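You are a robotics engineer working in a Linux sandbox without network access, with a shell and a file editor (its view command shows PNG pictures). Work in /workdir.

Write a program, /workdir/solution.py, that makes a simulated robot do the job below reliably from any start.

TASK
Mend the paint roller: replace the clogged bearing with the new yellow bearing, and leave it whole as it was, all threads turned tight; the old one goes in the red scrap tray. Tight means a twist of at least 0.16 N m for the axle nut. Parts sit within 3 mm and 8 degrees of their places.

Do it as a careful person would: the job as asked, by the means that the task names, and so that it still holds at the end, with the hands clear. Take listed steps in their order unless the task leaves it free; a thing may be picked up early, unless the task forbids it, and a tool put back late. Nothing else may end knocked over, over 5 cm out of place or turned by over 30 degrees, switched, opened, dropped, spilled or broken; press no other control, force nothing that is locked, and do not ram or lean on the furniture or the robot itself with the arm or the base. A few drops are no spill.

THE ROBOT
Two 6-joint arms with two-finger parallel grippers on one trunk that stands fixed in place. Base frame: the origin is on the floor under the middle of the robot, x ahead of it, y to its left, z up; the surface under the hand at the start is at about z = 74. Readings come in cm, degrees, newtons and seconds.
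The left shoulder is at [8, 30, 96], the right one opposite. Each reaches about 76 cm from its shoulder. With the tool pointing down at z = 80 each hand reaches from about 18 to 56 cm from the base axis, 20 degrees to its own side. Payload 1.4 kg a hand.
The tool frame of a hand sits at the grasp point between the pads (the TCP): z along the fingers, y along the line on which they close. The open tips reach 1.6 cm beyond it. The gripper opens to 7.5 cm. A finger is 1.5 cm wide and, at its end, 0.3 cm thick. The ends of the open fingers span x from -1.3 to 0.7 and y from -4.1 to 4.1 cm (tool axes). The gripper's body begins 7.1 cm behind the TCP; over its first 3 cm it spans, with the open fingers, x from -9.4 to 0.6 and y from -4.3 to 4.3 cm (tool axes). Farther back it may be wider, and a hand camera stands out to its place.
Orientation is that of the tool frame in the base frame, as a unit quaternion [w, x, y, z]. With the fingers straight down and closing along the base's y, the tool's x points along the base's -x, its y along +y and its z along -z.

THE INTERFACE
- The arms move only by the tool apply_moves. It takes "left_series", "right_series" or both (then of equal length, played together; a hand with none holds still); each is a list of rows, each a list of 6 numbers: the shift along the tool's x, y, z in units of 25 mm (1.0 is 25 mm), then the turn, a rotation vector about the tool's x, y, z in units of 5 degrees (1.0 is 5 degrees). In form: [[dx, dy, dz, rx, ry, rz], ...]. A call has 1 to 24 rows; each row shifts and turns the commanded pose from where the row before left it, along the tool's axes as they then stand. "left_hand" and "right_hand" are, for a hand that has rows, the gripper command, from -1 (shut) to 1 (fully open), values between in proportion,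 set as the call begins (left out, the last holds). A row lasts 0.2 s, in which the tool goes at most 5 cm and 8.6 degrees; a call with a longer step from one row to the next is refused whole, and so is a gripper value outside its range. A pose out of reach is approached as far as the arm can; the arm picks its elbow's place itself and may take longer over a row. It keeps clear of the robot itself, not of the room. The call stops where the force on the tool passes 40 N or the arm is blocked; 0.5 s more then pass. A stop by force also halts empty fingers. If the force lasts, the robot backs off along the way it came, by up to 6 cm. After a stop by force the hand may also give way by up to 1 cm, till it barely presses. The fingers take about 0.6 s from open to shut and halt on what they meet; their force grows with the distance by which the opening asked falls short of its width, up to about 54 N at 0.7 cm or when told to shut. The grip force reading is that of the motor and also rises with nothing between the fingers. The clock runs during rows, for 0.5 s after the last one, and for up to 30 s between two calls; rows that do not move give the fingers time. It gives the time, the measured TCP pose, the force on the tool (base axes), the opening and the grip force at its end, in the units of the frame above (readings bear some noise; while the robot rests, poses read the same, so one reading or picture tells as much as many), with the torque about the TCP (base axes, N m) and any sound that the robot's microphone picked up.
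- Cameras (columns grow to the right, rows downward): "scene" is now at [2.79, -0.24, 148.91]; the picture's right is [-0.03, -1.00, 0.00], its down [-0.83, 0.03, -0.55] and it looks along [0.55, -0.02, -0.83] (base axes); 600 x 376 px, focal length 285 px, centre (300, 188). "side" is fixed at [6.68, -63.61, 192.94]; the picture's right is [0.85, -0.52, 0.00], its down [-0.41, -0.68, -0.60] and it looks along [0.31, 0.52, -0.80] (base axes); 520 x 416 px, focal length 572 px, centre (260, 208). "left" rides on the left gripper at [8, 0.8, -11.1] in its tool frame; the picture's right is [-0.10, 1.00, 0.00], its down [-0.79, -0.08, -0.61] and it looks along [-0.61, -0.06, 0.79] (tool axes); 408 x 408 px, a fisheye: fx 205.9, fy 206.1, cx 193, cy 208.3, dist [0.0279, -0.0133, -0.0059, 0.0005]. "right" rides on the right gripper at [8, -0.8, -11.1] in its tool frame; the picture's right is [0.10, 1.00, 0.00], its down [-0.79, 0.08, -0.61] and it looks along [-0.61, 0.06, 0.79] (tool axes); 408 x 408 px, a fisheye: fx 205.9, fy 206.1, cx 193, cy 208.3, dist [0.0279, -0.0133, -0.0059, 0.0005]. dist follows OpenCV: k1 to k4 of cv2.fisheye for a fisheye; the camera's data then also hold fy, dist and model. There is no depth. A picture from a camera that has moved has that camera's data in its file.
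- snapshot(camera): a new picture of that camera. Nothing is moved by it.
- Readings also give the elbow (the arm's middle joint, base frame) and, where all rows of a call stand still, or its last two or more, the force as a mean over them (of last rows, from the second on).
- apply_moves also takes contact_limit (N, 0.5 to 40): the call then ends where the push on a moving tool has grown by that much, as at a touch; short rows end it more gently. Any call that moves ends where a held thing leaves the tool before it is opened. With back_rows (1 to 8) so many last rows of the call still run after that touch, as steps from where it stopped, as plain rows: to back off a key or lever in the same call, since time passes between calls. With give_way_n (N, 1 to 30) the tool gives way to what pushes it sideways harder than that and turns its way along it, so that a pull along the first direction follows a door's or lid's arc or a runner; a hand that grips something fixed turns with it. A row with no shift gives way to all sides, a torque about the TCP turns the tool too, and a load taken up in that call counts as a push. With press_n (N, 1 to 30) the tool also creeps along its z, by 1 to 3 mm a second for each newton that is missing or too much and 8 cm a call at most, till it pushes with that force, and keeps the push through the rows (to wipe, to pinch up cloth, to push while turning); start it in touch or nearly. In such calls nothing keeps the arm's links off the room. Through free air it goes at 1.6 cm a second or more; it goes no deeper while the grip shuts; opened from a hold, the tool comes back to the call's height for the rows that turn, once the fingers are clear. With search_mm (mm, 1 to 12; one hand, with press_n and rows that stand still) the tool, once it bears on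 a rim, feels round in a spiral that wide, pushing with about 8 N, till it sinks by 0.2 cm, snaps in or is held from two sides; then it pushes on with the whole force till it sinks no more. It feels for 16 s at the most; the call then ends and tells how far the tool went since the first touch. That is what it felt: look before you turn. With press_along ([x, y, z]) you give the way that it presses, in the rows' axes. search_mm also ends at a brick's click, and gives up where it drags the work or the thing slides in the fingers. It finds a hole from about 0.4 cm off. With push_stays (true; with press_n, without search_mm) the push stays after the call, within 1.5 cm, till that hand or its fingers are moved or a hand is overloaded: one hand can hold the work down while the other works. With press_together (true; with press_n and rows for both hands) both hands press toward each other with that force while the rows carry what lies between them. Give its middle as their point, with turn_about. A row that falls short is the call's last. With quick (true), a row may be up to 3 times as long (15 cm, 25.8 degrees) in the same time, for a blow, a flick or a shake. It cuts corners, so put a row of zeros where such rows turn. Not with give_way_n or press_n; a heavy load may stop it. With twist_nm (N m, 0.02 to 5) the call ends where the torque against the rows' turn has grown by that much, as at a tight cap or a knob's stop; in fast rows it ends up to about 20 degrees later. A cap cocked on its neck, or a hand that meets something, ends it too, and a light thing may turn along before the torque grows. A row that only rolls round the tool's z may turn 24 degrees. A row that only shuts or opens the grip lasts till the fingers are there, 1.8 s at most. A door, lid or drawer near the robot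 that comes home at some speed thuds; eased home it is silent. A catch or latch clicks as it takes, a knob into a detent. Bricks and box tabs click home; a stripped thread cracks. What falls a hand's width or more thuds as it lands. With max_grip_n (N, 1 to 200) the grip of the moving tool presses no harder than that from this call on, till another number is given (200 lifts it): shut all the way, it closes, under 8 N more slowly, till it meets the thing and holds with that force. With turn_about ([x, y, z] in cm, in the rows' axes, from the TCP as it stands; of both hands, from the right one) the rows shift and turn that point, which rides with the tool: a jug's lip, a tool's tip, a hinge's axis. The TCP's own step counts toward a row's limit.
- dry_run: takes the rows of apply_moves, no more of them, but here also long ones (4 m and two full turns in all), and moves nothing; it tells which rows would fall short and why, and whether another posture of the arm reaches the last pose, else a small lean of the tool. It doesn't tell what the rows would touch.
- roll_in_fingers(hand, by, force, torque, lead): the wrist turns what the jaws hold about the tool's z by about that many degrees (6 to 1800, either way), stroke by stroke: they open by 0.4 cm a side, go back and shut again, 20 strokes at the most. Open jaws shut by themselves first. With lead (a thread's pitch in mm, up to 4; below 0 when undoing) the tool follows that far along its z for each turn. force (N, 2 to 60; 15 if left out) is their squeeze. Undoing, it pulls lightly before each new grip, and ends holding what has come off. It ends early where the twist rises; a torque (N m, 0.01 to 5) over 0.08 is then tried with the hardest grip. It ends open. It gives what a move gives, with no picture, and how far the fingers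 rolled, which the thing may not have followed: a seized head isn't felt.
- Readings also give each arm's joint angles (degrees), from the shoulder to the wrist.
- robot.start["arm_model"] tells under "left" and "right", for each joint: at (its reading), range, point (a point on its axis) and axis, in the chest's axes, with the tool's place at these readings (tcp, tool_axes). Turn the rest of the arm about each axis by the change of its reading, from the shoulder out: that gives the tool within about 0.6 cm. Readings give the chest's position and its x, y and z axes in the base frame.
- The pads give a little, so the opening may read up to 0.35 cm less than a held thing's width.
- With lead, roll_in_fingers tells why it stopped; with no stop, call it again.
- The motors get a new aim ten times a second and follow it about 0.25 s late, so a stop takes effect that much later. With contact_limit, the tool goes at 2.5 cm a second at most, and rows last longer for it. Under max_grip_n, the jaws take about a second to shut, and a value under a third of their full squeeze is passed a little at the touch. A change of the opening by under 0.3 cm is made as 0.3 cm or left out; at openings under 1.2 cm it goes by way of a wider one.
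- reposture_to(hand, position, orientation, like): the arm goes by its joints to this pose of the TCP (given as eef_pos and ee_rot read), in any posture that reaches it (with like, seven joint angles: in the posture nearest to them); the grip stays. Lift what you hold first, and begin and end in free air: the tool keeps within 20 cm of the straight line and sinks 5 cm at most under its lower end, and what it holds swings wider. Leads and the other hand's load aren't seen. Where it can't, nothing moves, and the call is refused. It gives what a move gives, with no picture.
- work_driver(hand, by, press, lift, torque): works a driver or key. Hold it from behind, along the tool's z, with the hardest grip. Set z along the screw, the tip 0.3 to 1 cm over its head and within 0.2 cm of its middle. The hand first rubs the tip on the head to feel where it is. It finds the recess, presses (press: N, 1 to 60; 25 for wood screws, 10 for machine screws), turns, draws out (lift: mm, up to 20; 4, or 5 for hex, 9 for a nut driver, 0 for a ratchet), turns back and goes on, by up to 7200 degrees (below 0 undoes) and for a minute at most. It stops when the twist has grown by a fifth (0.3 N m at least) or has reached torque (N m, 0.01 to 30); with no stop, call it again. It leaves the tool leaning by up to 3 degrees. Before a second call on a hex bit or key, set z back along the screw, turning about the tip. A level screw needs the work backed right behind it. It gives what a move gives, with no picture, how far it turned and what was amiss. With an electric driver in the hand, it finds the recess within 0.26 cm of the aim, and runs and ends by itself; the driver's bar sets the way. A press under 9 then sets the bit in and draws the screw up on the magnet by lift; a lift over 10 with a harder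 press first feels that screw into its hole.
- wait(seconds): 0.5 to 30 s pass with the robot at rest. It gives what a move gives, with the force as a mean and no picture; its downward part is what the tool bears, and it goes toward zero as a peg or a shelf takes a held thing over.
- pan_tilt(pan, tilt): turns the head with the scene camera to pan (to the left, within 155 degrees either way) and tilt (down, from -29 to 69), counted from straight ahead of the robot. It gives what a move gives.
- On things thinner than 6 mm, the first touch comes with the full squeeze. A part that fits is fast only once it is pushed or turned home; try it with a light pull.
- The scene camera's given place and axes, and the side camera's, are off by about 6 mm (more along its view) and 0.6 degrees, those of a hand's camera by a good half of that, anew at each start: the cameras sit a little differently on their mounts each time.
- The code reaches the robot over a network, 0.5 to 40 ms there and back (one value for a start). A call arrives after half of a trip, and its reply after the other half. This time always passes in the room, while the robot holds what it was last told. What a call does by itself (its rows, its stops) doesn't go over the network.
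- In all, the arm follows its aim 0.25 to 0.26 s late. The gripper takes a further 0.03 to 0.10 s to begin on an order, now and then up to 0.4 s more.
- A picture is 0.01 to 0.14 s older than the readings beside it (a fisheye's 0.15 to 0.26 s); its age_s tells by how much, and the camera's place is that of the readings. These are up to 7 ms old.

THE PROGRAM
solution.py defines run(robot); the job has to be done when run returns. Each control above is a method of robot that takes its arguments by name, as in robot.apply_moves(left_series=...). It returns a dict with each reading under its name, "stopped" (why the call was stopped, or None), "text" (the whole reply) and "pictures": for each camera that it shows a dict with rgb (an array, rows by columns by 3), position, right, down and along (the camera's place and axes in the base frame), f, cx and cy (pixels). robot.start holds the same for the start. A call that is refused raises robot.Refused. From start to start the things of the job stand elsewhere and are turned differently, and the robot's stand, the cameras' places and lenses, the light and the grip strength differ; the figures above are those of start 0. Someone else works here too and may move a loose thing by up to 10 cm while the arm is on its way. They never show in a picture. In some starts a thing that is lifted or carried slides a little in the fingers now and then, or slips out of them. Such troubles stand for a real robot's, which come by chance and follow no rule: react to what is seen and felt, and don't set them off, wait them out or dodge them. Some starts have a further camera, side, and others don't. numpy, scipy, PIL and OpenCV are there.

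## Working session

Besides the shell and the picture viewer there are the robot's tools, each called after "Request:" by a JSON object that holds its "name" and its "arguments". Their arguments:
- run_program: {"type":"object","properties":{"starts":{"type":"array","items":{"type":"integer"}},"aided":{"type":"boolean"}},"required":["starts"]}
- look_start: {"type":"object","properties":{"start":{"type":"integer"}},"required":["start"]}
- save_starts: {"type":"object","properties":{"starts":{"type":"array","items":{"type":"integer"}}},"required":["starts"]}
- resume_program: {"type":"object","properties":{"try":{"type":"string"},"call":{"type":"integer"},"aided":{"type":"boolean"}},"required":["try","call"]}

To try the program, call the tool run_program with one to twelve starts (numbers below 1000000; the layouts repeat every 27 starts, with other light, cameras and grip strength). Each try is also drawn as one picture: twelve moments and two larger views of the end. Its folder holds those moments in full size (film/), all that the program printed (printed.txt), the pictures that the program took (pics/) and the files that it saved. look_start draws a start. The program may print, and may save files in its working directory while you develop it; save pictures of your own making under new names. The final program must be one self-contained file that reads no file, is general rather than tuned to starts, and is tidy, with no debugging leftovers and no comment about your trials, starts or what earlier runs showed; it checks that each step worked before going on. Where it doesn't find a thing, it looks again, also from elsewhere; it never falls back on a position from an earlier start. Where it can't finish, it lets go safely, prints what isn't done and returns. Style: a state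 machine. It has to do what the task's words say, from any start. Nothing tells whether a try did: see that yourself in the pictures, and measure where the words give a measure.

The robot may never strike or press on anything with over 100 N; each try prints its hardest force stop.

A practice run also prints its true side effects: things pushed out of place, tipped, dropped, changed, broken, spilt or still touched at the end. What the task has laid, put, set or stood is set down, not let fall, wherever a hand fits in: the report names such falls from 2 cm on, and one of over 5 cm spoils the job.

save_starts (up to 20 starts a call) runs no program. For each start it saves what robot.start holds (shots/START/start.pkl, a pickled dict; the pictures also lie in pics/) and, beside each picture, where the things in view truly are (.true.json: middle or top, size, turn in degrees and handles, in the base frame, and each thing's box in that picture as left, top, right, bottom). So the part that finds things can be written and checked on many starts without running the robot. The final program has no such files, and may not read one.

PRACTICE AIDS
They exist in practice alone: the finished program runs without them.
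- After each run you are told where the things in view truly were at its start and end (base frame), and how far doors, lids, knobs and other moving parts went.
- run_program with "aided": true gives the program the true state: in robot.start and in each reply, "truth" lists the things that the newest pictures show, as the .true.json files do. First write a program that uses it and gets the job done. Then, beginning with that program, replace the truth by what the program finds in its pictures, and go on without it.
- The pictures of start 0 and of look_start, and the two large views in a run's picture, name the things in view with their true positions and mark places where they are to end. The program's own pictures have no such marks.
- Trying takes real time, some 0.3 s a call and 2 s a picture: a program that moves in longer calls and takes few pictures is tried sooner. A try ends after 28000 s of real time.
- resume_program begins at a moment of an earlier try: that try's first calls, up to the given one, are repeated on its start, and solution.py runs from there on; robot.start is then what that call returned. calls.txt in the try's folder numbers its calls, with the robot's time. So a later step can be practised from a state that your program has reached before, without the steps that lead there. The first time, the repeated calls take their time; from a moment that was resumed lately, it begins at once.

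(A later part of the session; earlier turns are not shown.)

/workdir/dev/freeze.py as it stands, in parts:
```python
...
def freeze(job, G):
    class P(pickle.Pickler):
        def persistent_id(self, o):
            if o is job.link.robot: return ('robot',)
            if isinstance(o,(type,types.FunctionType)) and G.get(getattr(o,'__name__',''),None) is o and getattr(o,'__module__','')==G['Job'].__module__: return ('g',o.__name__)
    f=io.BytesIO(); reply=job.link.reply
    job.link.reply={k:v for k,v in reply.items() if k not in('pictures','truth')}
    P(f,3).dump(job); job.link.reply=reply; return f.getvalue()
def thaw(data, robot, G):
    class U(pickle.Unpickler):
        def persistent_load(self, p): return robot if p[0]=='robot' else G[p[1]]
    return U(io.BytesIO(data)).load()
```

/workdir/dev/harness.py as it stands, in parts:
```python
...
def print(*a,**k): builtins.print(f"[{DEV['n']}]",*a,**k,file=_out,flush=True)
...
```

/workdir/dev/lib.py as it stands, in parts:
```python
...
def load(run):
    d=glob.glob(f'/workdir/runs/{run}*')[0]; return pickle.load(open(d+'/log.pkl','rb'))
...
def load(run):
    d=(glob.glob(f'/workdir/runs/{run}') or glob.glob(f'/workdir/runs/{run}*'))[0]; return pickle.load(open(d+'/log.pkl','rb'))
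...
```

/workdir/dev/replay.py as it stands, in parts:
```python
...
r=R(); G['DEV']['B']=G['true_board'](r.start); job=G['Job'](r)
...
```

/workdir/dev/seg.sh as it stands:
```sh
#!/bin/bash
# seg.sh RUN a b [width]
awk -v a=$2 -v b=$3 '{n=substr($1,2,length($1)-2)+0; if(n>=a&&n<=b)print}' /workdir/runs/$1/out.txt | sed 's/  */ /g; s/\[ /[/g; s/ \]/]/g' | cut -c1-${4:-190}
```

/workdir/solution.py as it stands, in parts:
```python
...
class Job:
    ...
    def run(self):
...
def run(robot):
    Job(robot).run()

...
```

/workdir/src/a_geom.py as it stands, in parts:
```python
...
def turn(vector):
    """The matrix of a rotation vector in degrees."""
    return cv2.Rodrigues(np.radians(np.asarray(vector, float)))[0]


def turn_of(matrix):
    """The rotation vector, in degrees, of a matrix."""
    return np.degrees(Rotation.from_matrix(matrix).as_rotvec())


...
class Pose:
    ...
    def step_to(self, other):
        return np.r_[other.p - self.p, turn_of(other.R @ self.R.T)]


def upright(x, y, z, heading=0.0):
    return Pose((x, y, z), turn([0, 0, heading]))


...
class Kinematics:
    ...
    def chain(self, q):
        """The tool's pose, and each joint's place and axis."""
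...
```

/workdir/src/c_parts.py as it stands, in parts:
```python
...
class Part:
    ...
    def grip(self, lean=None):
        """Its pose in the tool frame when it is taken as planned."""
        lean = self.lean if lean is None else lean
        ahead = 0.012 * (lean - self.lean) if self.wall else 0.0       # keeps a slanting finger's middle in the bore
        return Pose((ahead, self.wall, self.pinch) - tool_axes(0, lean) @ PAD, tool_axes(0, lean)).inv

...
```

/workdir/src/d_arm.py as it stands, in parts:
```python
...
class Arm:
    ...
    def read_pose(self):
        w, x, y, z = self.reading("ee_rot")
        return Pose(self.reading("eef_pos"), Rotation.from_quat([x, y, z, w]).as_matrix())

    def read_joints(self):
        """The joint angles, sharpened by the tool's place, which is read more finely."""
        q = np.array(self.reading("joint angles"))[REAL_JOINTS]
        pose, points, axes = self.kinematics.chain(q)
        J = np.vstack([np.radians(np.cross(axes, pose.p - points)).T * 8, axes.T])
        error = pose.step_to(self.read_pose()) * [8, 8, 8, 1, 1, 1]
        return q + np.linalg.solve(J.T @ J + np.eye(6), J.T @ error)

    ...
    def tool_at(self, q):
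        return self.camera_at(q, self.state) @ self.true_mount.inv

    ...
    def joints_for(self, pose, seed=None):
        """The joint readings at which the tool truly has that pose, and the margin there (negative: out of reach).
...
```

View /tmp/m.png

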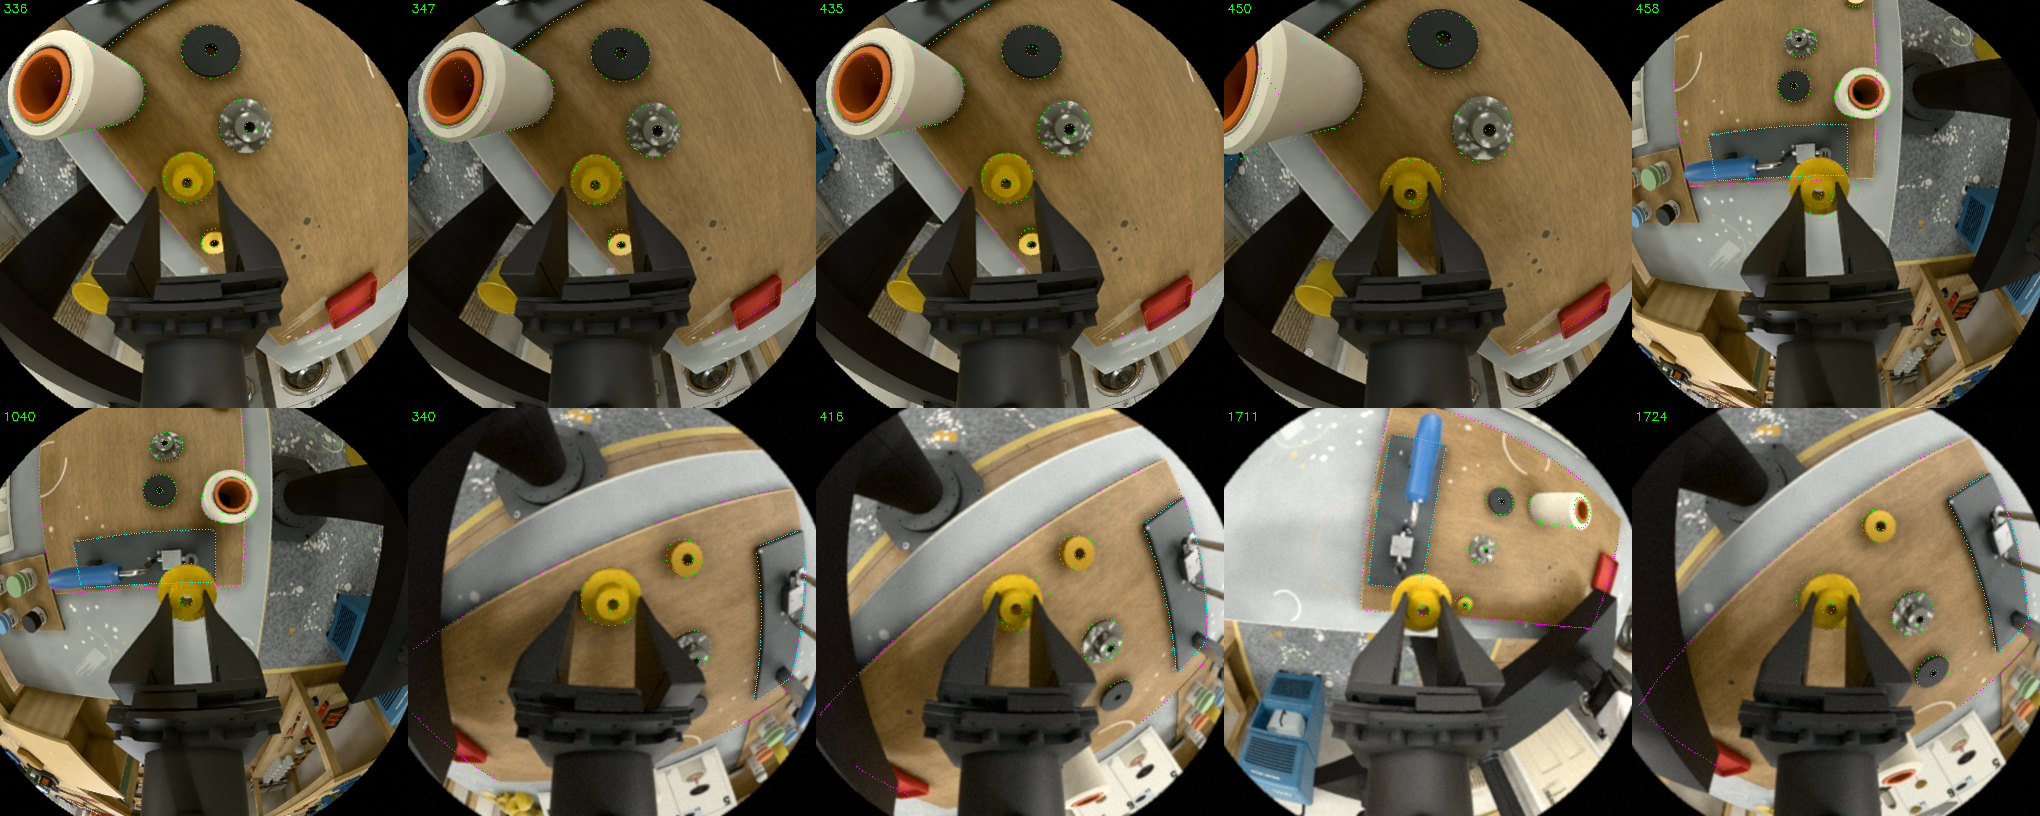

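```bash
cd /workdir && dev/seg.sh 035_start66 412 474 170 | head -40; cat src/a_geom.py | sed -n '/^class Kinematics/,/^class View/p'; python3 - <<'E'
import pickle
s=pickle.load(open('/workdir/runs/035_start66/log.pkl','rb'))['start']
for j in s['arm_model']['right']['joints'] if isinstance(s['arm_model']['right'],dict) and 'joints' in s['arm_model']['right'] else [s['arm_model']['right']]: print(j)
E
```

```text
[412] settle 8 calls [0.99 0.9 0.34] -> [0.66 0.8 0.49] 7.9 deg
[412] = approach True
[413] STOPPED stopped in row 3 (right hand): the held thing left the tool; the commanded pose is now the measured one
[414] after shut tcp [-4.45 -18. 2.6] lag [0.1 -0.1 0. -0. -0. 0.1] F [-0.2, -0.5, 0.4] T [0.04, 0.0, 0.01] w 2.47 15.7
[416] low board agreement 0.53
[416] fit new bearing [-4.33 -17.85 -0.02] tilt 0.1 moved [-0.41 -0.65 -0.02] agree 0.85 col 1.00 | err [0.11 0.09 -0.07] tilt 0 foot 0.0
[417] after carry part [-4.55 -17.93 2.48] lag [0.4 -0.6 -0.5 0.2 0.1 0.3] F [1.1, 0.2, -3.1] T [-0.04, -0.05, -0.04] w 2.47 15.5
[419] low board agreement 0.57
[419] fit new bearing [-4.44 -17.95 2.52] tilt 2.3 moved [-0.01 -0.02 -0.] agree 0.92 col 1.00 | err [0.02 0.02 -0.03] tilt 2 foot 2.5
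[419] travel [0.07 0.27 19.4]
[426] fit new bearing [0.07 -1.11 16.11] tilt 3.4 moved [0.03 0.06 0.02] agree 0.98 col 0.98 | err [0.11 -0.09 0.05] tilt 3 foot 15.8
[426] slip_over [-0.01 -0.1] 15.25 184.46438618451168
[427] after carry part [0.15 -1.01 15.54] lag [0.1 -1.1 1.3 -1.2 -0.6 -0.3] F [4.4, 3.5, 0.4] T [-0.1, 0.03, -0.04] w 2.47 16.0
[427] align [-0.01 -0.06 15.55] 0.06 3
[439] settle 12 calls [-0.16 0.96 0.01] -> [-0.01 0.83 0.02] 4.6 deg
[441] fit new bearing [-0.15 -0.77 15.55] tilt 3.9 moved [0.01 0.02 0.03] agree 0.98 col 0.99 | err [0.13 -0.1 0.1] tilt 4 foot 15.2
[453] settle 12 calls [0.17 0.68 -0.04] -> [0.07 0.85 -0.17] 4.5 deg
[455] fit new bearing [0.07 -1. 15.68] tilt 4.1 moved [0.01 0.01 0.02] agree 0.98 col 0.99 | err [0.05 -0.04 0.13] tilt 4 foot 15.3
[467] settle 12 calls [-0.06 0.95 -0.15] -> [0.03 0.8 -0.15] 4.6 deg
[469] fit new bearing [-0.14 -0.79 15.71] tilt 3.9 moved [0. 0.01 0.01] agree 0.98 col 0.99 | err [0.06 -0.05 0.16] tilt 4 foot 15.3
[472] fit new bearing [-0.17 -1.14 15.63] tilt 5.5 moved [0.01 0. 0.01] agree 0.98 col 1.00 | err [0.09 -0.02 0.17] tilt 6 foot 15.2
[472] after tap part [-0.19 -1.1 15.61] lag [-0. 2.1 0.3 0.4 -0.3 0.2] F [-4.2, -2.8, 4.0] T [0.14, 0.03, 0.04] w 2.47 16.4
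[472] = tap 15.63
[473] after carry part [0.03 -1.04 15.73] lag [-0.3 -0.8 0.2 -0.4 -0.4 -0.6] F [1.4, 3.0, 0.5] T [-0.07, -0.02, -0.03] w 2.47 15.6
[473] align [-0.06 -0.01 15.55] 0.06 3
class Kinematics:
    def __init__(self, start, side):
        model = start["arm_model"][side]
        chest = Pose(start["chest position"], np.array(start["chest axes"]).T)
        self.home = np.array(model["at"])[REAL_JOINTS]
        self.limits = np.array(model["range"])[REAL_JOINTS]
        self.points = chest(np.array(model["point"])[REAL_JOINTS])
        self.axes = unit(np.array(model["axis"])[REAL_JOINTS] @ chest.R.T)
        self.tool = chest @ Pose(model["tcp"], Rotation.from_matrix(np.array(model["tool_axes"]).T).as_matrix())

    def chain(self, q):
        """The tool's pose, and each joint's place and axis."""
        link, points, axes = Pose(), [], []
        for point, axis, angle in zip(self.points, self.axes, q - self.home):
            points.append(link(point))
            axes.append(link.R @ axis)
            R = turn(axis * angle)
            link = link @ Pose(point - R @ point, R)
        return link @ self.tool, np.array(points), np.array(axes)

    def pose(self, q):
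        return self.chain(q)[0]

    def solve(self, goal, seed):
        """The joint angles nearest to `seed` for a pose, and whether they get there."""
        q = np.array(seed, float)
        for _ in range(40):
            pose, points, axes = self.chain(q)
            error = pose.step_to(goal)
            if np.abs(error).max() < 2e-3:
                return q, True
            J = np.vstack([np.radians(np.cross(axes, pose.p - points)).T, axes.T])
            step = np.linalg.solve(J.T @ J + 1e-4 * np.eye(6), J.T @ error)
            q += step * min(1.0, 20 / np.abs(step).max())
            q[2] = max(q[2], 5.0)
        return q, False

    def margin(self, q):
        """Degrees left to the nearest joint limit or to a stretched elbow."""
        return min((q - self.limits[:, 0]).min(), (self.limits[:, 1] - q).min(), (q[2] - 20) / 2)


# ---------------------------------------------------------------- pictures

class View:
{'at': [0.06, 26.47, 0.0, 93.41, 59.01, 89.06, -0.41], 'range': [[-148.0, 173.0], [-88.0, 118.0], [0.0, 0.0], [2.0, 175.0], [-88.0, 88.0], [2.0, 178.0], [-118.0, 118.0]], 'point': [[6.0, -30.0, -4.09], [8.0, -30.0, 0.0], [8.0, -30.0, 0.0], [19.77, -29.98, 23.63], [44.0, -29.96, 16.63], [48.09, -29.96, 9.31], [44.21, -29.9, 5.7]], 'axis': [[0.0, 0.0, 1.0], [-0.001, 1.0, 0.0], [0.0, 0.0, 0.0], [-0.001, 1.0, 0.0], [-0.001, 1.0, 0.0], [-0.9998, -0.001, -0.0194], [0.0194, 0.0164, -0.9997]], 'slides': [False, False, False, False, False, False, False], 'tcp': [40.07, -29.72, -7.48], 'tool_axes': [[-0.9998, -0.0082, -0.0195], [-0.0085, 0.9998, 0.0162], [0.0194, 0.0164, -0.9997]]}
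```

```bash
cd /workdir && cat dev/replay.py dev/freeze.py dev/resume.py; cat > /tmp/a.py <<'E'
exec(open('/workdir/dev/lib.py').read())
L=load('035_start66')
calls=[x for x in L['log'] if x[0]=='call']
for i in list(range(419,430)):
    x=calls[i]; r=x[3]
    if x[1]=='apply_moves': print(i+1,np.array(x[2].get('right_series',[])).sum(0), r.get('right_eef_pos'), r.get('right_joint angles')); 
print(calls[423][3]['text']); print(calls[426][3]['text'])
E
python3 /tmp/a.py | cut -c1-250
```

```text
# replay.py RUN call [call..] : replays a run's own program on its logged replies, freezes the job just before call+1
import sys,pickle,os
exec(open('/workdir/dev/freeze.py').read())
d='/workdir/runs/'+sys.argv[1]; want=sorted(map(int,sys.argv[2:])); L=pickle.load(open(d+'/log.pkl','rb')); calls=[x for x in L['log'] if x[0]=='call']
os.makedirs('/tmp/rp',exist_ok=True); os.chdir('/tmp/rp'); os.makedirs('/workdir/frozen',exist_ok=True)
G={'__name__':'sol'}; exec(open(d+'/solution.py').read(),G)
class Done(BaseException): pass
class R:
    start=L['start']; n=0
    class Refused(Exception): pass
    def __getattr__(s,name):
        def f(**k):
            x=calls[s.n]; assert x[1]==name,(s.n,name,x[1]); s.n+=1; return x[3]
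        return f
r=R(); G['DEV']['B']=G['true_board'](r.start); job=G['Job'](r)
def hook(cls,name):
    f=getattr(cls,name)
    def g(self,*a,**k):
        if r.n in want:
            pickle.dump({'job':freeze(job,G),'start':{k:v for k,v in r.start.items()},'n':r.n},open(f'/workdir/frozen/{sys.argv[1]}_{r.n}.pkl','wb')); print('frozen',r.n,'before',name); want.remove(r.n)
            if not want: raise Done
        return f(self,*a,**k)
    setattr(cls,name,g)
for n in('take_off','set_aside','seat','slip_over','put_on','screw_on','tighten','scrap','unscrew','regrip_nut'): hook(G['Job'],n)
for n in('set_down','align','approach','travel'): hook(G['Hand'],n)
try: job.run()
except Done: pass

# ---- dev: freeze / thaw of the job's state
import pickle, io, types
def freeze(job, G):
    class P(pickle.Pickler):
        def persistent_id(self, o):
            if o is job.link.robot: return ('robot',)
            if isinstance(o,(type,types.FunctionType)) and G.get(getattr(o,'__name__',''),None) is o and getattr(o,'__module__','')==G['Job'].__module__: return ('g',o.__name__)
    f=io.BytesIO(); reply=job.link.reply
    job.link.reply={k:v for k,v in reply.items() if k not in('pictures','truth')}
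    P(f,3).dump(job); job.link.reply=reply; return f.getvalue()
def thaw(data, robot, G):
    class U(pickle.Unpickler):
        def persistent_load(self, p): return robot if p[0]=='robot' else G[p[1]]
    return U(io.BytesIO(data)).load()

def resumed(robot, name):
    F=pickle.load(open(f'/workdir/frozen/{name}.pkl','rb'))
    job=thaw(F['job'],robot,globals()); DEV['B']=true_board(F['start']); DEV['n']=F['n']; DEV['start']=F['start']
    return job
def devsave(robot): pickle.dump({'start':DEV.get('start',robot.start),'log':LOG},open('log.pkl','wb'))
SEEN={}
def tell(job,tag,cams=None,keys=('sleeve','core','yellow')):
    T={}
    for cam in cams or (job.hand.side,'scene'):
        job.link.view(cam); T.update({t['name']:t for t in DEV['truth']})
        if all(any(k in n for n in T) for k in keys): break
    print('##',tag,' | '.join(f"{k} {DEV['B'].inv(t['centre'])[:2]} t{t['tilt']} y{t['yaw']} z{t['foot_top_z'][0]-74.9:.1f}" for k in keys for n,t in T.items() if k in n and 'centre' in t))
    SEEN.update(T); return {k:t for k in keys for n,t in SEEN.items() if k in n}
STIFF=np.array([1.4,1.4,1.4,.17,.17,.17])
def press(h,tip,force,twist=0):
    q=h.read_joints(); rise=derivative(lambda d:(h.tool_at(q+d)@tip).p[2],6)
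    lead=-force*rise*.573/STIFF
    if twist: q=h.joints_for((h.tool_at(q)@tip).nudged([0,0,0,0,0,twist])@tip.inv,q)[0]
    h.play(np.linspace(h.command,q+h.trail.mean(0)+lead,7)[1:],3); h.aim=h.read_joints()
    show(h,'   press %d %d'%(force,twist))
def redo(robot,run,a,b):
    for x in pickle.load(open(f'/workdir/frozen/{run}_calls.pkl','rb'))[a:b]:
        if x[0]!='snapshot': r=getattr(robot,x[0])(**x[1])
    return r
420 [ 2.04  0.76 -6.04 -0.03  0.   -0.09] [27.04, -20.31, 96.58] [-0.3, -17.7, 0.0, 128.6, 62.9, 70.0, 85.9]
421 [ -0.42  -0.07   0.43   2.46  -1.2  -14.34] [27.93, -20.24, 95.69] [13.7, -1.4, 0.0, 111.9, 66.7, 82.0, 26.9]
422 [ -2.39  -0.93   0.06   2.21   0.72 -14.58] [34.25, -19.57, 95.55] [26.8, 14.1, 0.0, 94.7, 71.1, 93.6, -32.9]
423 [ -2.94  -3.44  -0.24   1.01   2.14 -14.65] [41.81, -11.43, 95.41] [39.8, 29.3, 0.0, 77.5, 75.6, 105.3, -92.8]
424 [-0.44 -0.36  0.74 -0.13  0.19 -1.25] [41.99, -10.51, 93.59] [41.0, 30.8, 0.0, 79.7, 72.7, 106.4, -97.9]
427 [-0.02 -0.02  0.12  0.41 -0.23  0.15] [42.1, -10.49, 92.9] [40.8, 30.7, 0.0, 81.3, 70.5, 106.0, -98.0]
428 [ 0.01 -0.02  0.   -0.22 -0.06  0.01] [41.95, -10.49, 92.9] [40.8, 30.7, 0.0, 81.1, 71.0, 105.7, -98.0]
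429 [ 0.04  0.01 -0.06 -0.02  0.08 -0.  ] [42.05, -10.33, 92.96] [40.7, 30.9, 0.0, 80.7, 71.0, 105.4, -98.0]
430 [-0.06  0.06  0.09 -0.1  -0.08 -0.03] [42.09, -10.31, 92.87] [40.7, 31.2, 0.0, 80.3, 71.3, 105.2, -98.1]
clock: 688.4
left_eef_pos: [31.78, 48.33, 98.03]
left_ee_rot: [0.011, -0.298, 0.954, 0.002]
left_wrist_force: [0.5, -0.1, 0.6]
left_ft_torque: [0.01, -0.03, 0.02]
left_width: 7.5
left_finger_force: 0.0
left_joint angles: [-35.4, 18.3, 0.0, 83.0, 77.4, 89.8, -0.7]
left_elbow: [14.39, 36.0, 121.11]
right_eef_pos: [41.99, -10.51, 93.59]
right_ee_rot: [0.092, 0.928, -0.344, 0.112]
right_wrist_force: [-2.8, -2.3, 0.1]
right_ft_torque: [0.04, 0.0, -0.09]
right_width: 2.46
right_finger_force: 15.8
right_joint angles: [41.0, 30.8, 0.0, 79.7, 72.7, 106.4, -97.9]
right_elbow: [17.69, -19.78, 118.69]
right joints allow a turn about the tool's z of: [220.0, -10.0]
chest position: [-0.0, 0.0, 96.0]
chest axes: [[1.0, 0.0, 0.0], [0.0, 1.0, 0.0], [0.0, 0.0, 1.0]]
head pan, tilt: [0.0, 55.0]
clock: 691.0
left_eef_pos: [31.78, 48.33, 98.03]
left_ee_rot: [0.011, -0.298, 0.954, 0.002]
left_wrist_force: [0.6, -0.7, -0.3]
left_ft_torque: [0.01, -0.01, -0.03]
left_width: 7.5
left_finger_force: 0.0
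left_joint angles: [-35.4, 18.3, 0.0, 83.0, 77.4, 89.8, -0.7]
left_elbow: [14.4, 35.9, 121.1]
right_eef_pos: [42.1, -10.49, 92.9]
right_ee_rot: [0.085, 0.928, -0.346, 0.112]
right_wrist_force: [4.4, 3.5, 0.4]
right_ft_torque: [-0.1, 0.03, -0.04]
right_width: 2.47
right_finger_force: 16.0
right_joint angles: [40.8, 30.7, 0.0, 81.3, 70.5, 106.0, -98.0]
right_elbow: [17.68, -19.91, 118.69]
right joints allow a turn about the tool's z of: [220.0, -10.0]
chest position: [-0.0, 0.0, 96.0]
chest axes: [[1.0, 0.0, 0.0], [0.0, 1.0, 0.0], [0.0, 0.0, 1.0]]
head pan, tilt: [0.0, 55.0]
```

```bash
cd /workdir && (time python3 dev/replay.py 035_start66 427) 2>&1 | tail -5; cat > /tmp/a.py <<'E'
exec(open('/workdir/dev/lib.py').read()); exec(open('/workdir/dev/freeze.py').read())
F=pickle.load(open('/workdir/frozen/035_start66_427.pkl','rb'))
class R: start=F['start']
job=thaw(F['job'],R(),globals()); h=job.hand
print('cmd',h.command,'aim',h.aim,'read',h.read_joints())
print('grip',h.grip.p,turn_of(h.grip.R),np.linalg.det(h.grip.R)); print('state',h.state)
for q in (h.command,h.aim,h.read_joints()): p=h.tool_at(q)@h.grip; print(p.p,turn_of(p.R@turn([0,0,-184.46])))
t=upright(-0.01,-0.06,15.65,184.46); q,m=h.joints_for(t@h.grip.inv); print(q,m); p=h.tool_at(q)@h.grip; print(p.p,p.step_to(t))
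E
python3 /tmp/a.py
```

```text
frozen 427 before align

real	0m14.965s
user	0m14.845s
sys	0m0.227s
cmd [ 40.81  29.62  82.6   69.29 105.44 -98.29] aim [ 41.    29.75  82.26  67.46 105.86 -97.88] read [ 40.73  30.68  81.31  70.48 106.   -98.01]
grip [-0.82 -0.1   2.5 ] [ -1.45 162.95   8.87] 1.0000000000000107
state [ 0.54 -0.27  0.37  3.72  1.45 -1.01 -0.1  -0.   -0.05 -0.18 -0.08  0.19 -0.86 -1.3   0.1   0.33  0.09  0.07  0.08 -0.01 -0.01  0.07 -0.42  0.02  0.    0.01 -0.01  0.01 -0.    0.11]
[-0.08 -1.   15.56] [-1.66  0.57  0.17]
[-0.01 -0.06 15.65] [ 0.46 -0.03  0.01]
[ 0.15 -1.01 15.54] [-2.58  0.05 -0.15]
[ 41.    30.2   81.59  68.15 105.86 -97.88] 19.853917645532178
[-0.01 -0.06 15.65] [ 0.  0.  0. -0.  0. -0.]
```

```bash
cd /workdir && cat > dev/rp.py <<'E'
# rp.py: replay(run, upto, setup) runs a run's own program on its logged replies; setup(G) may patch it
import sys,pickle,os
class Done(BaseException): pass
def replay(run,upto,setup):
    d='/workdir/runs/'+run; L=pickle.load(open(d+'/log.pkl','rb')); calls=[x for x in L['log'] if x[0]=='call']
    os.makedirs('/tmp/rp',exist_ok=True); os.chdir('/tmp/rp')
    G={'__name__':'sol'}; exec(open(d+'/solution.py').read(),G)
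    class R:
        start=L['start']; n=0
        class Refused(Exception): pass
        def __getattr__(s,name):
            def f(**k):
                if s.n>=min(upto,len(calls)): raise Done
                x=calls[s.n]; assert x[1]==name,(s.n,name,x[1]); s.n+=1; return x[3]
            return f
    r=R()
    if 'truth' in r.start: G['DEV']['B']=G['true_board'](r.start)
    job=G['Job'](r); setup(G,r,job)
    try: job.run()
    except Done: pass
    return G,job
E
cat > /tmp/a.py <<'E'
exec(open('/workdir/dev/rp.py').read())
def setup(G,r,job):
    f=G['Arm'].learn_trail
    def g(self,w):
        f(self,w); print(r.n,self.side,'q',self.read_joints().round(0),'lag',(self.command-self.read_joints()).round(1),'mid',self.trail.mean(0).round(1))
    G['Arm'].learn_trail=g
replay('035_start66',430,setup)
E
python3 /tmp/a.py | sed 's/  */ /g'
```

```text
10 right q [29. 15. 91. 59. 90. 1.] lag [ 0.4 -0.9 0.4 -0.2 0.3 -0.3] mid [0. 0. 0. 0. 0. 0.]
14 right q [29. 15. 91. 59. 90. 1.] lag [ 0.4 -0.8 0.1 -0. 0.4 -0.3] mid [0. 0. 0. 0. 0. 0.]
17 right q [ 34. 10. 98. 54. 89. -45.] lag [ 0.2 -0.9 0.6 -0.7 -0.4 -0.2] mid [ 0. 0. -0. 0. 0. 0.]
20 right q [22. 10. 98. 54. 87. 44.] lag [-0.2 0.6 -0.5 -0.1 -0.6 0.4] mid [ 0. 0. -0. 0. 0. 0.]
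23 right q [27. 13. 94. 55. 88. -0.] lag [ 0.1 0.7 -0.7 0.5 0.3 -0.7] mid [ 0. 0. -0. 0. 0. -0.]
26 right q [ 12. -3. 111. 54. 88. -2.] lag [-0.2 -1.1 0.8 -0.4 0.1 0.2] mid [ 0. -0. 0. 0. 0. -0.]
31 right q [28. 31. 74. 62. 88. 0.] lag [ 0.2 0.9 -0.5 -0. 0.2 0.1] mid [ 0. -0. 0. 0. 0. -0.]
184 right q [ 33. 17. 129. 24. 80. -49.] lag [ 0.3 0.7 0.3 -0.7 0.4 0.2] mid [ 0. -0.1 -0. 0. 0. -0. ]
197 right q [28. 30. 76. 61. 88. -0.] lag [-0.3 0.8 -0.6 0.2 0.4 0.4] mid [ 0. -0.1 -0. 0. 0. -0. ]
215 right q [28. 30. 76. 60. 88. -0.] lag [ 0.1 0.3 -1.3 0.6 0.1 0.5] mid [ 0. -0.1 -0. 0. 0. -0. ]
231 right q [ 0. 29. 112. 26. 88. -1.] lag [-0.1 0.4 0.4 -0.3 -0.3 -0.1] mid [ 0. -0.1 -0. 0.1 0. -0. ]
244 right q [31. 20. 92. 45. 89. 2.] lag [ 0.3 0.8 0.1 -0.3 0.4 0.5] mid [ 0. -0.1 -0.1 0.1 0. -0. ]
272 right q [-13. 4. 124. 31. 84. 1.] lag [ 0.2 0.6 0.2 -0.8 0.1 0.1] mid [ 0. -0.1 -0.1 0. 0. -0. ]
286 right q [ 39. 33. 75. 70. 100. -79.] lag [ 0.1 0.6 0.9 -0.9 0.5 -0.5] mid [ 0. -0.1 -0.1 -0. 0. -0. ]
301 right q [ 39. 33. 76. 70. 100. -79.] lag [ 0. -1. 0.3 -0.4 0.1 -0.2] mid [ 0. -0.1 -0.1 -0. 0. -0. ]
320 right q [ 27. 25. 121. 35. 99. -66.] lag [-0. 1. 0.4 -0.9 -0.2 -0. ] mid [ 0. -0.1 -0.1 -0. 0. -0. ]
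334 right q [ 2. 10. 147. 20. 75. 77.] lag [ 1.4 1.2 -2.9 4.2 1.3 0.9] mid [ 0. -0. -0.1 0.7 0. -0. ]
355 right q [ 2. 10. 146. 22. 75. 77.] lag [ 1.5 1.4 -2.6 4. 2.1 1. ] mid [ 0. 0. -0.1 1.6 0. -0. ]
376 right q [ 3. 8. 149. 20. 74. 87.] lag [ 1.5 1.7 -2.5 3.6 2.2 1.3] mid [ 0. 0.1 -0.1 2.1 0. -0. ]
397 right q [ 3. 9. 148. 21. 74. 88.] lag [ 1.1 1.6 -2.5 3.9 2.1 0.7] mid [ 0. 0.2 -0.1 2.6 0. -0. ]
424 right q [ 41. 31. 80. 73. 106. -98.] lag [ 0.4 0.5 0.2 -0.2 0.4 -0. ] mid [ 0. 0.2 -0.1 2.2 0. -0. ]
```

```bash
cd /workdir && cat > /tmp/a.py <<'E'
exec(open('/workdir/dev/lib.py').read())
L=load('035_start66')
calls=[x for x in L['log'] if x[0]=='call']
for i in range(330,335):
    r=calls[i][3]
    if calls[i][1]=='apply_moves': print(i+1,r['right_joint angles'],r['right_eef_pos'],r['right_wrist_force'],r['right_ft_torque'],r['stopped'],[k for k in r if not k.startswith(('left','right'))], r['text'].split('\n')[0], r['text'].split('\n')[-1])
K=Kinematics(L['start'],'right')
for q in ([2.1,10,146.6,20.4,75,77.1],[3.5,11.2,143.7,24.6,76.3,78],[33,17,129,24,80,-49],[-13,4,124,31,84,1]):
    t,j,a=K.chain(np.array(q,float)); print(q); print(j, 'cam',t((8.2,-.8,-11.8)),'back',t((-9,0,-8)),'tcp',t.p)
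E
python3 /tmp/a.py | cut -c1-330
```

```text
331 [26.5, 22.2, 0.0, 124.0, 29.0, 98.3, -66.5] [36.43, -22.01, 80.1] [0.2, 0.0, -2.5] [0.0, -0.09, 0.02] None ['stopped', 'text', 'clock', 'chest position', 'chest axes', 'head pan, tilt', 'truth', 'pictures'] clock: 549.7 head pan, tilt: [0.0, 55.0]
332 [14.5, 8.3, 0.0, 132.1, 35.1, 86.8, 3.7] [28.48, -22.9, 82.79] [6.1, 1.3, -1.3] [-0.02, 0.05, 0.1] None ['stopped', 'text', 'clock', 'chest position', 'chest axes', 'head pan, tilt', 'truth', 'pictures'] clock: 555.1 head pan, tilt: [0.0, 55.0]
333 [2.0, 5.6, 0.0, 144.9, 26.6, 75.0, 77.0] [27.72, -20.77, 81.52] [-0.3, 0.3, 2.7] [-0.05, 0.0, 0.03] None ['stopped', 'text', 'clock', 'chest position', 'chest axes', 'head pan, tilt', 'truth', 'pictures'] clock: 560.4 head pan, tilt: [0.0, 55.0]
334 [2.1, 10.0, 0.0, 146.6, 20.4, 75.0, 77.1] [27.68, -20.75, 79.51] [0.5, -0.2, 0.8] [-0.02, 0.02, 0.03] None ['stopped', 'text', 'clock', 'chest position', 'chest axes', 'head pan, tilt', 'truth', 'pictures'] clock: 561.7 head pan, tilt: [0.0, 55.0]
[2.1, 10, 146.6, 20.4, 75, 77.1]
[[  6.   -30.    91.91]
 [  8.   -29.93  96.  ]
 [ 12.58 -29.75 122.  ]
 [ 27.81 -29.2  101.9 ]
 [ 32.14 -29.04  94.72]
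 [ 28.34 -28.26  91.1 ]] cam [ 24.22 -16.38  92.79] back [ 29.8  -31.23  85.08] tcp [ 27.69 -20.75  79.52]
[3.5, 11.2, 143.7, 24.6, 76.3, 78]
[[  6.   -30.    91.91]
 [  8.   -29.88  96.  ]
 [ 13.12 -29.56 121.9 ]
 [ 28.91 -28.6  102.26]
 [ 32.92 -28.36  94.9 ]
 [ 28.96 -27.75  91.43]] cam [ 24.81 -15.87  93.01] back [ 30.16 -30.86  85.42] tcp [ 27.7  -20.54  79.71]
[33, 17, 129, 24, 80, -49]
[[  6.   -30.    91.91]
 [  7.68 -28.91  96.  ]
 [ 14.15 -24.7  121.24]
 [ 29.81 -14.53 104.29]
 [ 34.15 -11.72  97.69]
 [ 31.06 -12.99  93.58]] cam [ 30.43 -24.91  89.27] back [31.85 -7.34 89.75] tcp [ 31.18 -14.09  79.81]
[-13, 4, 124, 31, 84, 1]
[[  6.   -30.    91.91]
 [  7.95 -30.45  96.  ]
 [  9.75 -30.86 122.33]
 [ 32.16 -36.04 111.98]
 [ 38.33 -37.47 106.49]
 [ 36.05 -36.56 101.79]] cam [ 24.95 -34.45  96.01] back [ 42.11 -37.49  98.7 ] tcp [ 36.92 -35.27  88.07]
```

```bash
cd /workdir && ls runs/035_start66/ runs/035_start66/film 2>/dev/null | head -30; ls start0/pics
```

```text
runs/035_start66/:
calls.txt
film
film.png
log.pkl
out.txt
pics
printed.txt
solution.py

runs/035_start66/film:
00_0s.png
01_106s.png
02_414s.png
03_785s.png
04_1191s.png
05_2218s.png
06_2642s.png
07_3448s.png
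08_4237s.png
09_4943s.png
10_5679s.png
11_5934s.png
000_left.json
000_left.png
000_right.json
000_right.png
000_scene.json
000_scene.png
000_side.json
000_side.png
```

```bash
cd /workdir && cat > /tmp/a.py <<'E'
exec(open('/workdir/dev/rp.py').read())
def setup(G,r,job):
    f=G['Link'].call; h=job.hands[1]
    p=G['Arm'].play
    def g(self,commands,*a,**k):
        commands=list(commands); n=r.n; c0=self.command
        p(self,commands,*a,**k)
        if 326<=r.n<=356:
            print(n,r.n,len(commands),'cmd',self.command.round(1),'lag',(self.command-self.read_joints()).round(1),'pose lag',self.read_pose().step_to(self.sent).round(1))
            if r.n==334: print(G['np'].array(commands)[::4].round(0))
    G['Arm'].play=g
replay('035_start66',356,setup)
E
python3 /tmp/a.py | sed 's/  */ /g'; grep -n "^33[0-5]" runs/035_start66/calls.txt | cut -c1-200
```

```text
326 327 0 cmd [ 26.7 30.3 122.9 27.6 99.1 -66.9] lag [ 0.3 2. 0.7 0.5 0.7 -0.4] pose lag [-1.1 -0.6 -1.1 -2.1 2.5 0.7]
327 328 5 cmd [ 26.8 23.7 120.4 33.1 98.5 -66.8] lag [ 0.3 1.5 -3.7 4.2 0.2 -0.4] pose lag [ 0.4 0.3 0.5 -1.1 1.8 0.7]
330 331 0 cmd [ 26.8 23.7 120.4 33.1 98.5 -66.8] lag [ 0.3 1.6 -3.6 4.1 0.2 -0.4] pose lag [ 0.4 0.3 0.4 -1.1 1.8 0.7]
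331 334 51 cmd [ 3.5 11.2 143.7 24.6 76.3 78. ] lag [ 1.4 1.2 -2.9 4.2 1.3 0.9] pose lag [-0. 0.2 0.2 -1.4 2.7 0.5]
[[ 27. 23. 120. 35. 99. -67.]
 [ 26. 18. 119. 41. 98. -63.]
 [ 24. 17. 121. 40. 95. -49.]
 [ 21. 15. 123. 39. 93. -35.]
 [ 19. 13. 125. 39. 91. -20.]
 [ 17. 12. 127. 39. 89. -6.]
 [ 15. 10. 129. 38. 87. 8.]
 [ 12. 8. 131. 38. 85. 22.]
 [ 10. 7. 133. 38. 83. 36.]
 [ 8. 5. 136. 37. 81. 50.]
 [ 6. 3. 138. 37. 78. 64.]
 [ 3. 2. 140. 37. 76. 78.]
 [ 3. 9. 143. 28. 76. 78.]]
336 337 1 cmd [ 3.6 11.6 143.8 25.6 76. 77.1] lag [ 1.4 1.2 -2.8 4.6 1.1 0.5] pose lag [-0.3 0.2 0.2 -1.2 3.1 0.8]
337 338 3 cmd [ 3.7 15.7 145. 20.3 76. 77.2] lag [ 1.2 0.7 -2.2 4.2 1.1 0.5] pose lag [-0.3 0.2 0.2 -1.2 2.7 0.8]
340 341 4 cmd [ 4. 17.1 145.3 18.6 76. 77.1] lag [ 1.4 1.6 -2.1 3.3 1.1 0.3] pose lag [-0.4 0.2 -0.2 -1.2 2.8 1. ]
341 342 4 cmd [ 2.6 15.5 146.8 15.9 75.5 76.8] lag [ 1.1 0.2 -1.9 3.3 1.9 0.4] pose lag [ 0. -0.1 0.1 -1.9 1.7 0.5]
342 343 4 cmd [ 2.3 15.2 147.9 14.1 74.4 76.3] lag [ 0.9 0.4 -2.1 4.3 1.6 0.5] pose lag [-0.2 -0.1 0.1 -1.7 2.5 0.3]
343 344 4 cmd [ 1.4 14.9 149.2 12.2 73.7 75.9] lag [ 1.6 0.3 -2.3 4.4 2.4 0.6] pose lag [-0.2 -0. -0. -2.4 2.6 0.8]
344 345 4 cmd [ 0.9 14.5 150.3 10.5 72.5 75.3] lag [ 1.4 0.1 -1.8 3.6 1.9 0.4] pose lag [-0.2 0. -0. -1.8 2.1 0.9]
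345 346 4 cmd [ 0.6 14.3 150.8 9.7 72.1 75.5] lag [ 1.3 0. -1.6 3.2 1.8 0.3] pose lag [-0.2 0. -0. -1.8 1.8 0.8]
346 347 4 cmd [ 0.5 14.3 151.1 9.3 71.9 75.2] lag [ 1.6 0. -1.7 3.6 2.1 0.4] pose lag [-0.2 0.1 -0. -2. 2. 1. ]
347 348 4 cmd [ 0.2 14.2 151.4 8.7 71.5 75.3] lag [ 1.4 -0. -1.6 3.4 2.1 0.5] pose lag [-0.2 -0. -0. -2.1 1.9 0.6]
348 349 4 cmd [ 0.1 14.2 151.6 8.4 71.3 74.8] lag [ 1.5 -0. -1.7 3.6 2.3 0.2] pose lag [-0.2 -0. -0.1 -2.3 1.9 1.1]
349 350 0 cmd [ 0.1 14.2 151.6 8.4 71.3 74.8] lag [ 1.6 -0. -2.1 4.1 2.5 0.5] pose lag [-0.1 -0. -0. -2.5 2.2 0.8]
350 351 0 cmd [ 0.1 14.2 151.6 8.4 71.3 74.8] lag [ 1.5 -0. -2.1 4.1 2.5 0.6] pose lag [-0.1 -0. -0. -2.4 2.2 0.7]
351 352 0 cmd [ 0.1 14.2 151.6 8.4 71.3 74.8] lag [ 1.6 0.1 -2.1 4.9 2.9 0.3] pose lag [-0.4 -0.1 -0.2 -2.9 3. 0.9]
352 353 4 cmd [ -1.6 6.2 151.8 13.7 68.6 73.8] lag [ 0.9 -0.1 -3.1 4.9 1.3 -0.1] pose lag [ 0.3 0. 0.5 -1.2 1.8 0.9]
353 354 0 cmd [ -1.6 6.2 151.8 13.7 68.6 73.8] lag [ 0.9 -0.1 -3.1 4.9 1.3 -0.1] pose lag [ 0.3 0. 0.5 -1.2 1.8 0.9]
354 355 13 cmd [ 4. 11.6 143.9 25.6 76.8 77.8] lag [ 1.5 1.4 -2.6 4. 2.1 1. ] pose lag [-0.2 0. -0.1 -2.3 2.9 0.5]
330:330 548.3 s snapshot
331:331 549.7 s apply_moves
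332:332 555.1 s apply_moves
333:333 560.4 s apply_moves
334:334 561.7 s apply_moves
335:335 562.7 s wait
3300:3300 4307.2 s wait
3301:3301 4307.2 s snapshot
3302:3302 4308.7 s apply_moves
3303:3303 4310.0 s apply_moves
3304:3304 4311.0 s apply_moves
3305:3305 4312.1 s apply_moves
3306:3306 4313.5 s apply_moves
3307:3307 4314.5 s apply_moves
3308:3308 4315.8 s apply_moves
3309:3309 4316.7 s apply_moves
3310:3310 4318.0 s apply_moves
3311:3311 4318.9 s apply_moves
3312:3312 4320.3 s apply_moves
3313:3313 4321.2 s apply_moves
3314:3314 4322.2 s wait
3315:3315 4322.2 s snapshot
3316:3316 4323.6 s apply_moves
3317:3317 4324.9 s apply_moves
3318:3318 4325.9 s apply_moves
3319:3319 4326.8 s apply_moves
3320:3320 4328.2 s apply_moves
3321:3321 4329.1 s apply_moves
3322:3322 4330.4 s apply_moves
3323:3323 4331.3 s apply_moves
3324:3324 4332.2 s apply_moves
3325:3325 4333.5 s apply_moves
3326:3326 4334.9 s apply_moves
3327:3327 4336.3 s apply_moves
3328:3328 4337.3 s wait
3329:3329 4337.3 s snapshot
3330:3330 4339.3 s apply_moves
3331:3331 4340.3 s wait
3332:3332 4340.3 s snapshot
3333:3333 4341.8 s apply_moves
3334:3334 4342.8 s apply_moves
3335:3335 4344.1 s apply_moves
3336:3336 4345.4 s apply_moves
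3337:3337 4346.7 s apply_moves
3338:3338 4348.0 s apply_moves
3339:3339 4349.4 s apply_moves
3340:3340 4350.8 s apply_moves
3341:3341 4352.2 s apply_moves
3342:3342 4353.5 s apply_moves
3343:3343 4355.3 s apply_moves
3344:3344 4356.8 s apply_moves
3345:3345 4358.2 s apply_moves
3346:3346 4359.2 s wait
3347:3347 4359.2 s snapshot
3348:3348 4360.6 s apply_moves
3349:3349 4361.5 s apply_moves
3350:3350 4362.8 s apply_moves
3351:3351 4364.2 s apply_moves
3352:3352 4365.5 s apply_moves
3353:3353 4366.4 s apply_moves
3354:3354 4367.8 s apply_moves
3355:3355 4369.2 s apply_moves
3356:3356 4370.1 s apply_moves
3357:3357 4371.4 s apply_moves
3358:3358 4372.8 s apply_moves
3359:3359 4374.6 s apply_moves
```

```bash
cd /workdir && sed -i 's/326<=r.n<=356/305<=r.n<=329/; s/,356,/,330,/' /tmp/a.py && python3 /tmp/a.py | sed 's/  */ /g'; dev/seg.sh 035_start66 318 328 170; python3 - <<'E'
import pickle,glob,collections,re
C=collections.Counter()
for d in glob.glob('/workdir/runs/035*'):
    L=pickle.load(open(d+'/log.pkl','rb')); n=0
    for x in L['log']:
        if x[0]=='call':
            n+=1
            for l in x[3].get('text','').split('\n'):
                if not re.match(r'(clock|left_|right_|chest|head|(left|right) joints)',l): C[re.sub(r'[\d.]+','#',l)[:150]]+=1
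for k,v in C.most_common(20): print(v,k)
E
```

```text
304 305 16 cmd [ 39.2 41. 92.2 45.5 100.9 -78.9] lag [-0.3 0.4 1.1 -1. 0.4 -0.2] pose lag [-0.1 -0.5 -0.6 -0.6 0.1 -0.2]
307 308 3 cmd [ 39.5 41.7 92.5 44.4 100.6 -78.9] lag [ 0.2 0.7 0.4 -0.5 0.2 -0.1] pose lag [-0.2 -0.1 -0.6 -0.5 0.3 0.3]
308 309 2 cmd [ 39.3 40.8 92. 44.9 100.4 -78.8] lag [ 0.1 -0.1 -0. -0. -0. -0. ] pose lag [ 0. 0.1 0.1 0.1 -0.2 0.1]
309 310 2 cmd [ 39.3 40.8 92. 44.9 100.4 -78.8] lag [-0. -0.1 -0.4 0.4 0.2 -0.1] pose lag [ 0.1 0. 0.3 -0.2 -0.2 0. ]
310 311 0 cmd [ 39.3 40.8 92. 44.9 100.4 -78.8] lag [ 0.1 -0.1 -0.4 0.3 0.2 0. ] pose lag [ 0.1 0.2 0.3 0. -0.3 0. ]
311 312 0 cmd [ 39.3 40.8 92. 44.9 100.4 -78.8] lag [ 0.2 -0.1 -0.4 0.3 0.2 0.1] pose lag [ 0.1 0.2 0.3 0. -0.3 0. ]
314 316 28 cmd [ 39.2 31.5 73.4 72.3 100.2 -79.2] lag [ 0. -1. -0.5 0.4 0. -0. ] pose lag [ 0.1 0.1 0.9 0.8 -0.9 -0. ]
318 320 39 cmd [ 27.1 25.6 121.3 34. 98.7 -66.1] lag [-0. 1. 0.4 -0.9 -0.2 -0. ] pose lag [-0.2 -0.1 -0.6 -0.1 0.6 0. ]
322 323 4 cmd [ 26.4 28.7 122.5 29.6 98.2 -66.4] lag [-0.1 0.9 0.4 -0.6 -0.2 -0.2] pose lag [-0.3 -0.1 -0.6 -0.1 0.6 0. ]
323 324 5 cmd [ 26.7 30.3 122.9 27.6 99.1 -66.9] lag [ 0.1 1.8 0.7 0.3 0.6 -0.5] pose lag [-1. -0.6 -1. -1.8 2.3 0.6]
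326 327 0 cmd [ 26.7 30.3 122.9 27.6 99.1 -66.9] lag [ 0.3 2. 0.7 0.5 0.7 -0.4] pose lag [-1.1 -0.6 -1.1 -2.1 2.5 0.7]
327 328 5 cmd [ 26.8 23.7 120.4 33.1 98.5 -66.8] lag [ 0.3 1.5 -3.7 4.2 0.2 -0.4] pose lag [ 0.4 0.3 0.5 -1.1 1.8 0.7]
[318] fit clogged bearing [0.04 0.01 16.63] tilt 0.5 moved [-0.01 -0.03 -0.01] agree 0.66 col 0.75 | err [0.01 -0.07 0.08] tilt 0 foot 16.5
[318] set_down [4. -14. 0.]
[318] travel [3.77 -13.8 4.99]
[322] low board agreement 0.6
[322] fit clogged bearing [3.81 -13.93 2.93] tilt 0.3 moved [-0.01 0.02 0.] agree 0.72 col 0.78 | err [-0.04 -0.02 0.08] tilt 1 foot 2.8
[323] after carry part [3.96 -13.99 0.78] lag [-0.1 0.9 0.4 -0.6 -0.2 -0.2] F [-0.1, -0.3, 1.4] T [-0.06, 0.05, 0.01] w 2.42 16.3
[323] settle 0 calls [0.04 -0.01 -0.18] -> [0.04 -0.01 -0.18] 0.5 deg
[324] after carry part [4.26 -12.99 0.31] lag [0.1 1.8 0.7 0.3 0.6 -0.5] F [-0.6, 0.1, 4.2] T [0.05, -0.04, -0.05] w 2.42 15.8
[326] low board agreement 0.54
[326] fit clogged bearing [4.26 -12.92 0.35] tilt 2.5 moved [-0. 0.01 -0.] agree 0.69 col 0.79 | err [-0.09 0.03 0.] tilt 3 foot 0.1
[326] let_go clogged bearing [4.26 -12.92 0.]
2371 taken
5 stopped in row # (left hand): the held thing left the tool; the commanded pose is now the measured one
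4 stopped in row # (right hand): the held thing left the tool; the commanded pose is now the measured one
3 the right forearm leant on something, up to # N
2 left hand out of reach, approached as far as the arm can: row # (row #: the arm can't take that pose from this posture; short by # cm and # degrees)
2 heard: thud
1 right hand out of reach, approached as far as the arm can: row # (row #: the arm can't take that pose from this posture; short by # cm and # degrees)
1 heard: thud, thud
```

```bash
cd /workdir && cat > dev/texts.py <<'E'
import pickle,glob,re,sys
for d in sorted(sum((glob.glob(f'/workdir/runs/{p}') for p in sys.argv[1:]),[])):
    try: L=pickle.load(open(d+'/log.pkl','rb'))
    except Exception: continue
    n=0
    for x in L['log']:
        if x[0]=='call':
            n+=1
            for l in x[3].get('text','').split('\n'):
                if not re.match(r'(clock|left_|right_|chest|head |(left|right) joints|taken|stopped in|heard)',l):
                    s='left' if 'left' in l[:12] else 'right'
                    print(d.split('/')[-1],n,l[:170],x[3].get(s+'_joint angles'))
E
python3 dev/texts.py '035*' '032*' '027*' '026*' | cut -c1-260
```

```text
027_start39 296 the right forearm leant on something, up to 5 N [26.8, 29.0, 0.0, 120.5, 30.3, 99.0, -62.9]
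027_start39 297 the right forearm leant on something, up to 6 N [26.8, 29.0, 0.0, 120.5, 30.3, 99.0, -62.9]
027_start39 299 the right forearm leant on something, up to 6 N [26.8, 28.8, 0.0, 120.4, 30.4, 99.0, -62.9]
035_start41 769 left hand out of reach, approached as far as the arm can: row 1 (row 1: the arm can't take that pose from this posture; short by 0.0 cm and 3.0 degrees) [8.2, 36.1, 0.0, 71.1, 64.2, 91.4, 19.9]
035_start44 621 left hand out of reach, approached as far as the arm can: row 1 (row 1: the arm can't take that pose from this posture; short by 0.0 cm and 3.0 degrees) [10.6, 14.2, 0.0, 103.6, 53.6, 92.4, 22.2]
035_start66 324 the right forearm leant on something, up to 6 N [26.6, 28.5, 0.0, 122.3, 27.3, 98.5, -66.5]
035_start66 325 the right forearm leant on something, up to 4 N [26.6, 28.5, 0.0, 122.3, 27.3, 98.5, -66.5]
035_start66 327 right hand out of reach, approached as far as the arm can: row 1 (row 1: the arm can't take that pose from this posture; short by 0.0 cm and 3.0 degrees) [26.5, 28.3, 0.0, 122.3, 27.2, 98.4, -66.5]
035_start66 327 the right forearm leant on something, up to 4 N [26.5, 28.3, 0.0, 122.3, 27.2, 98.4, -66.5]
```

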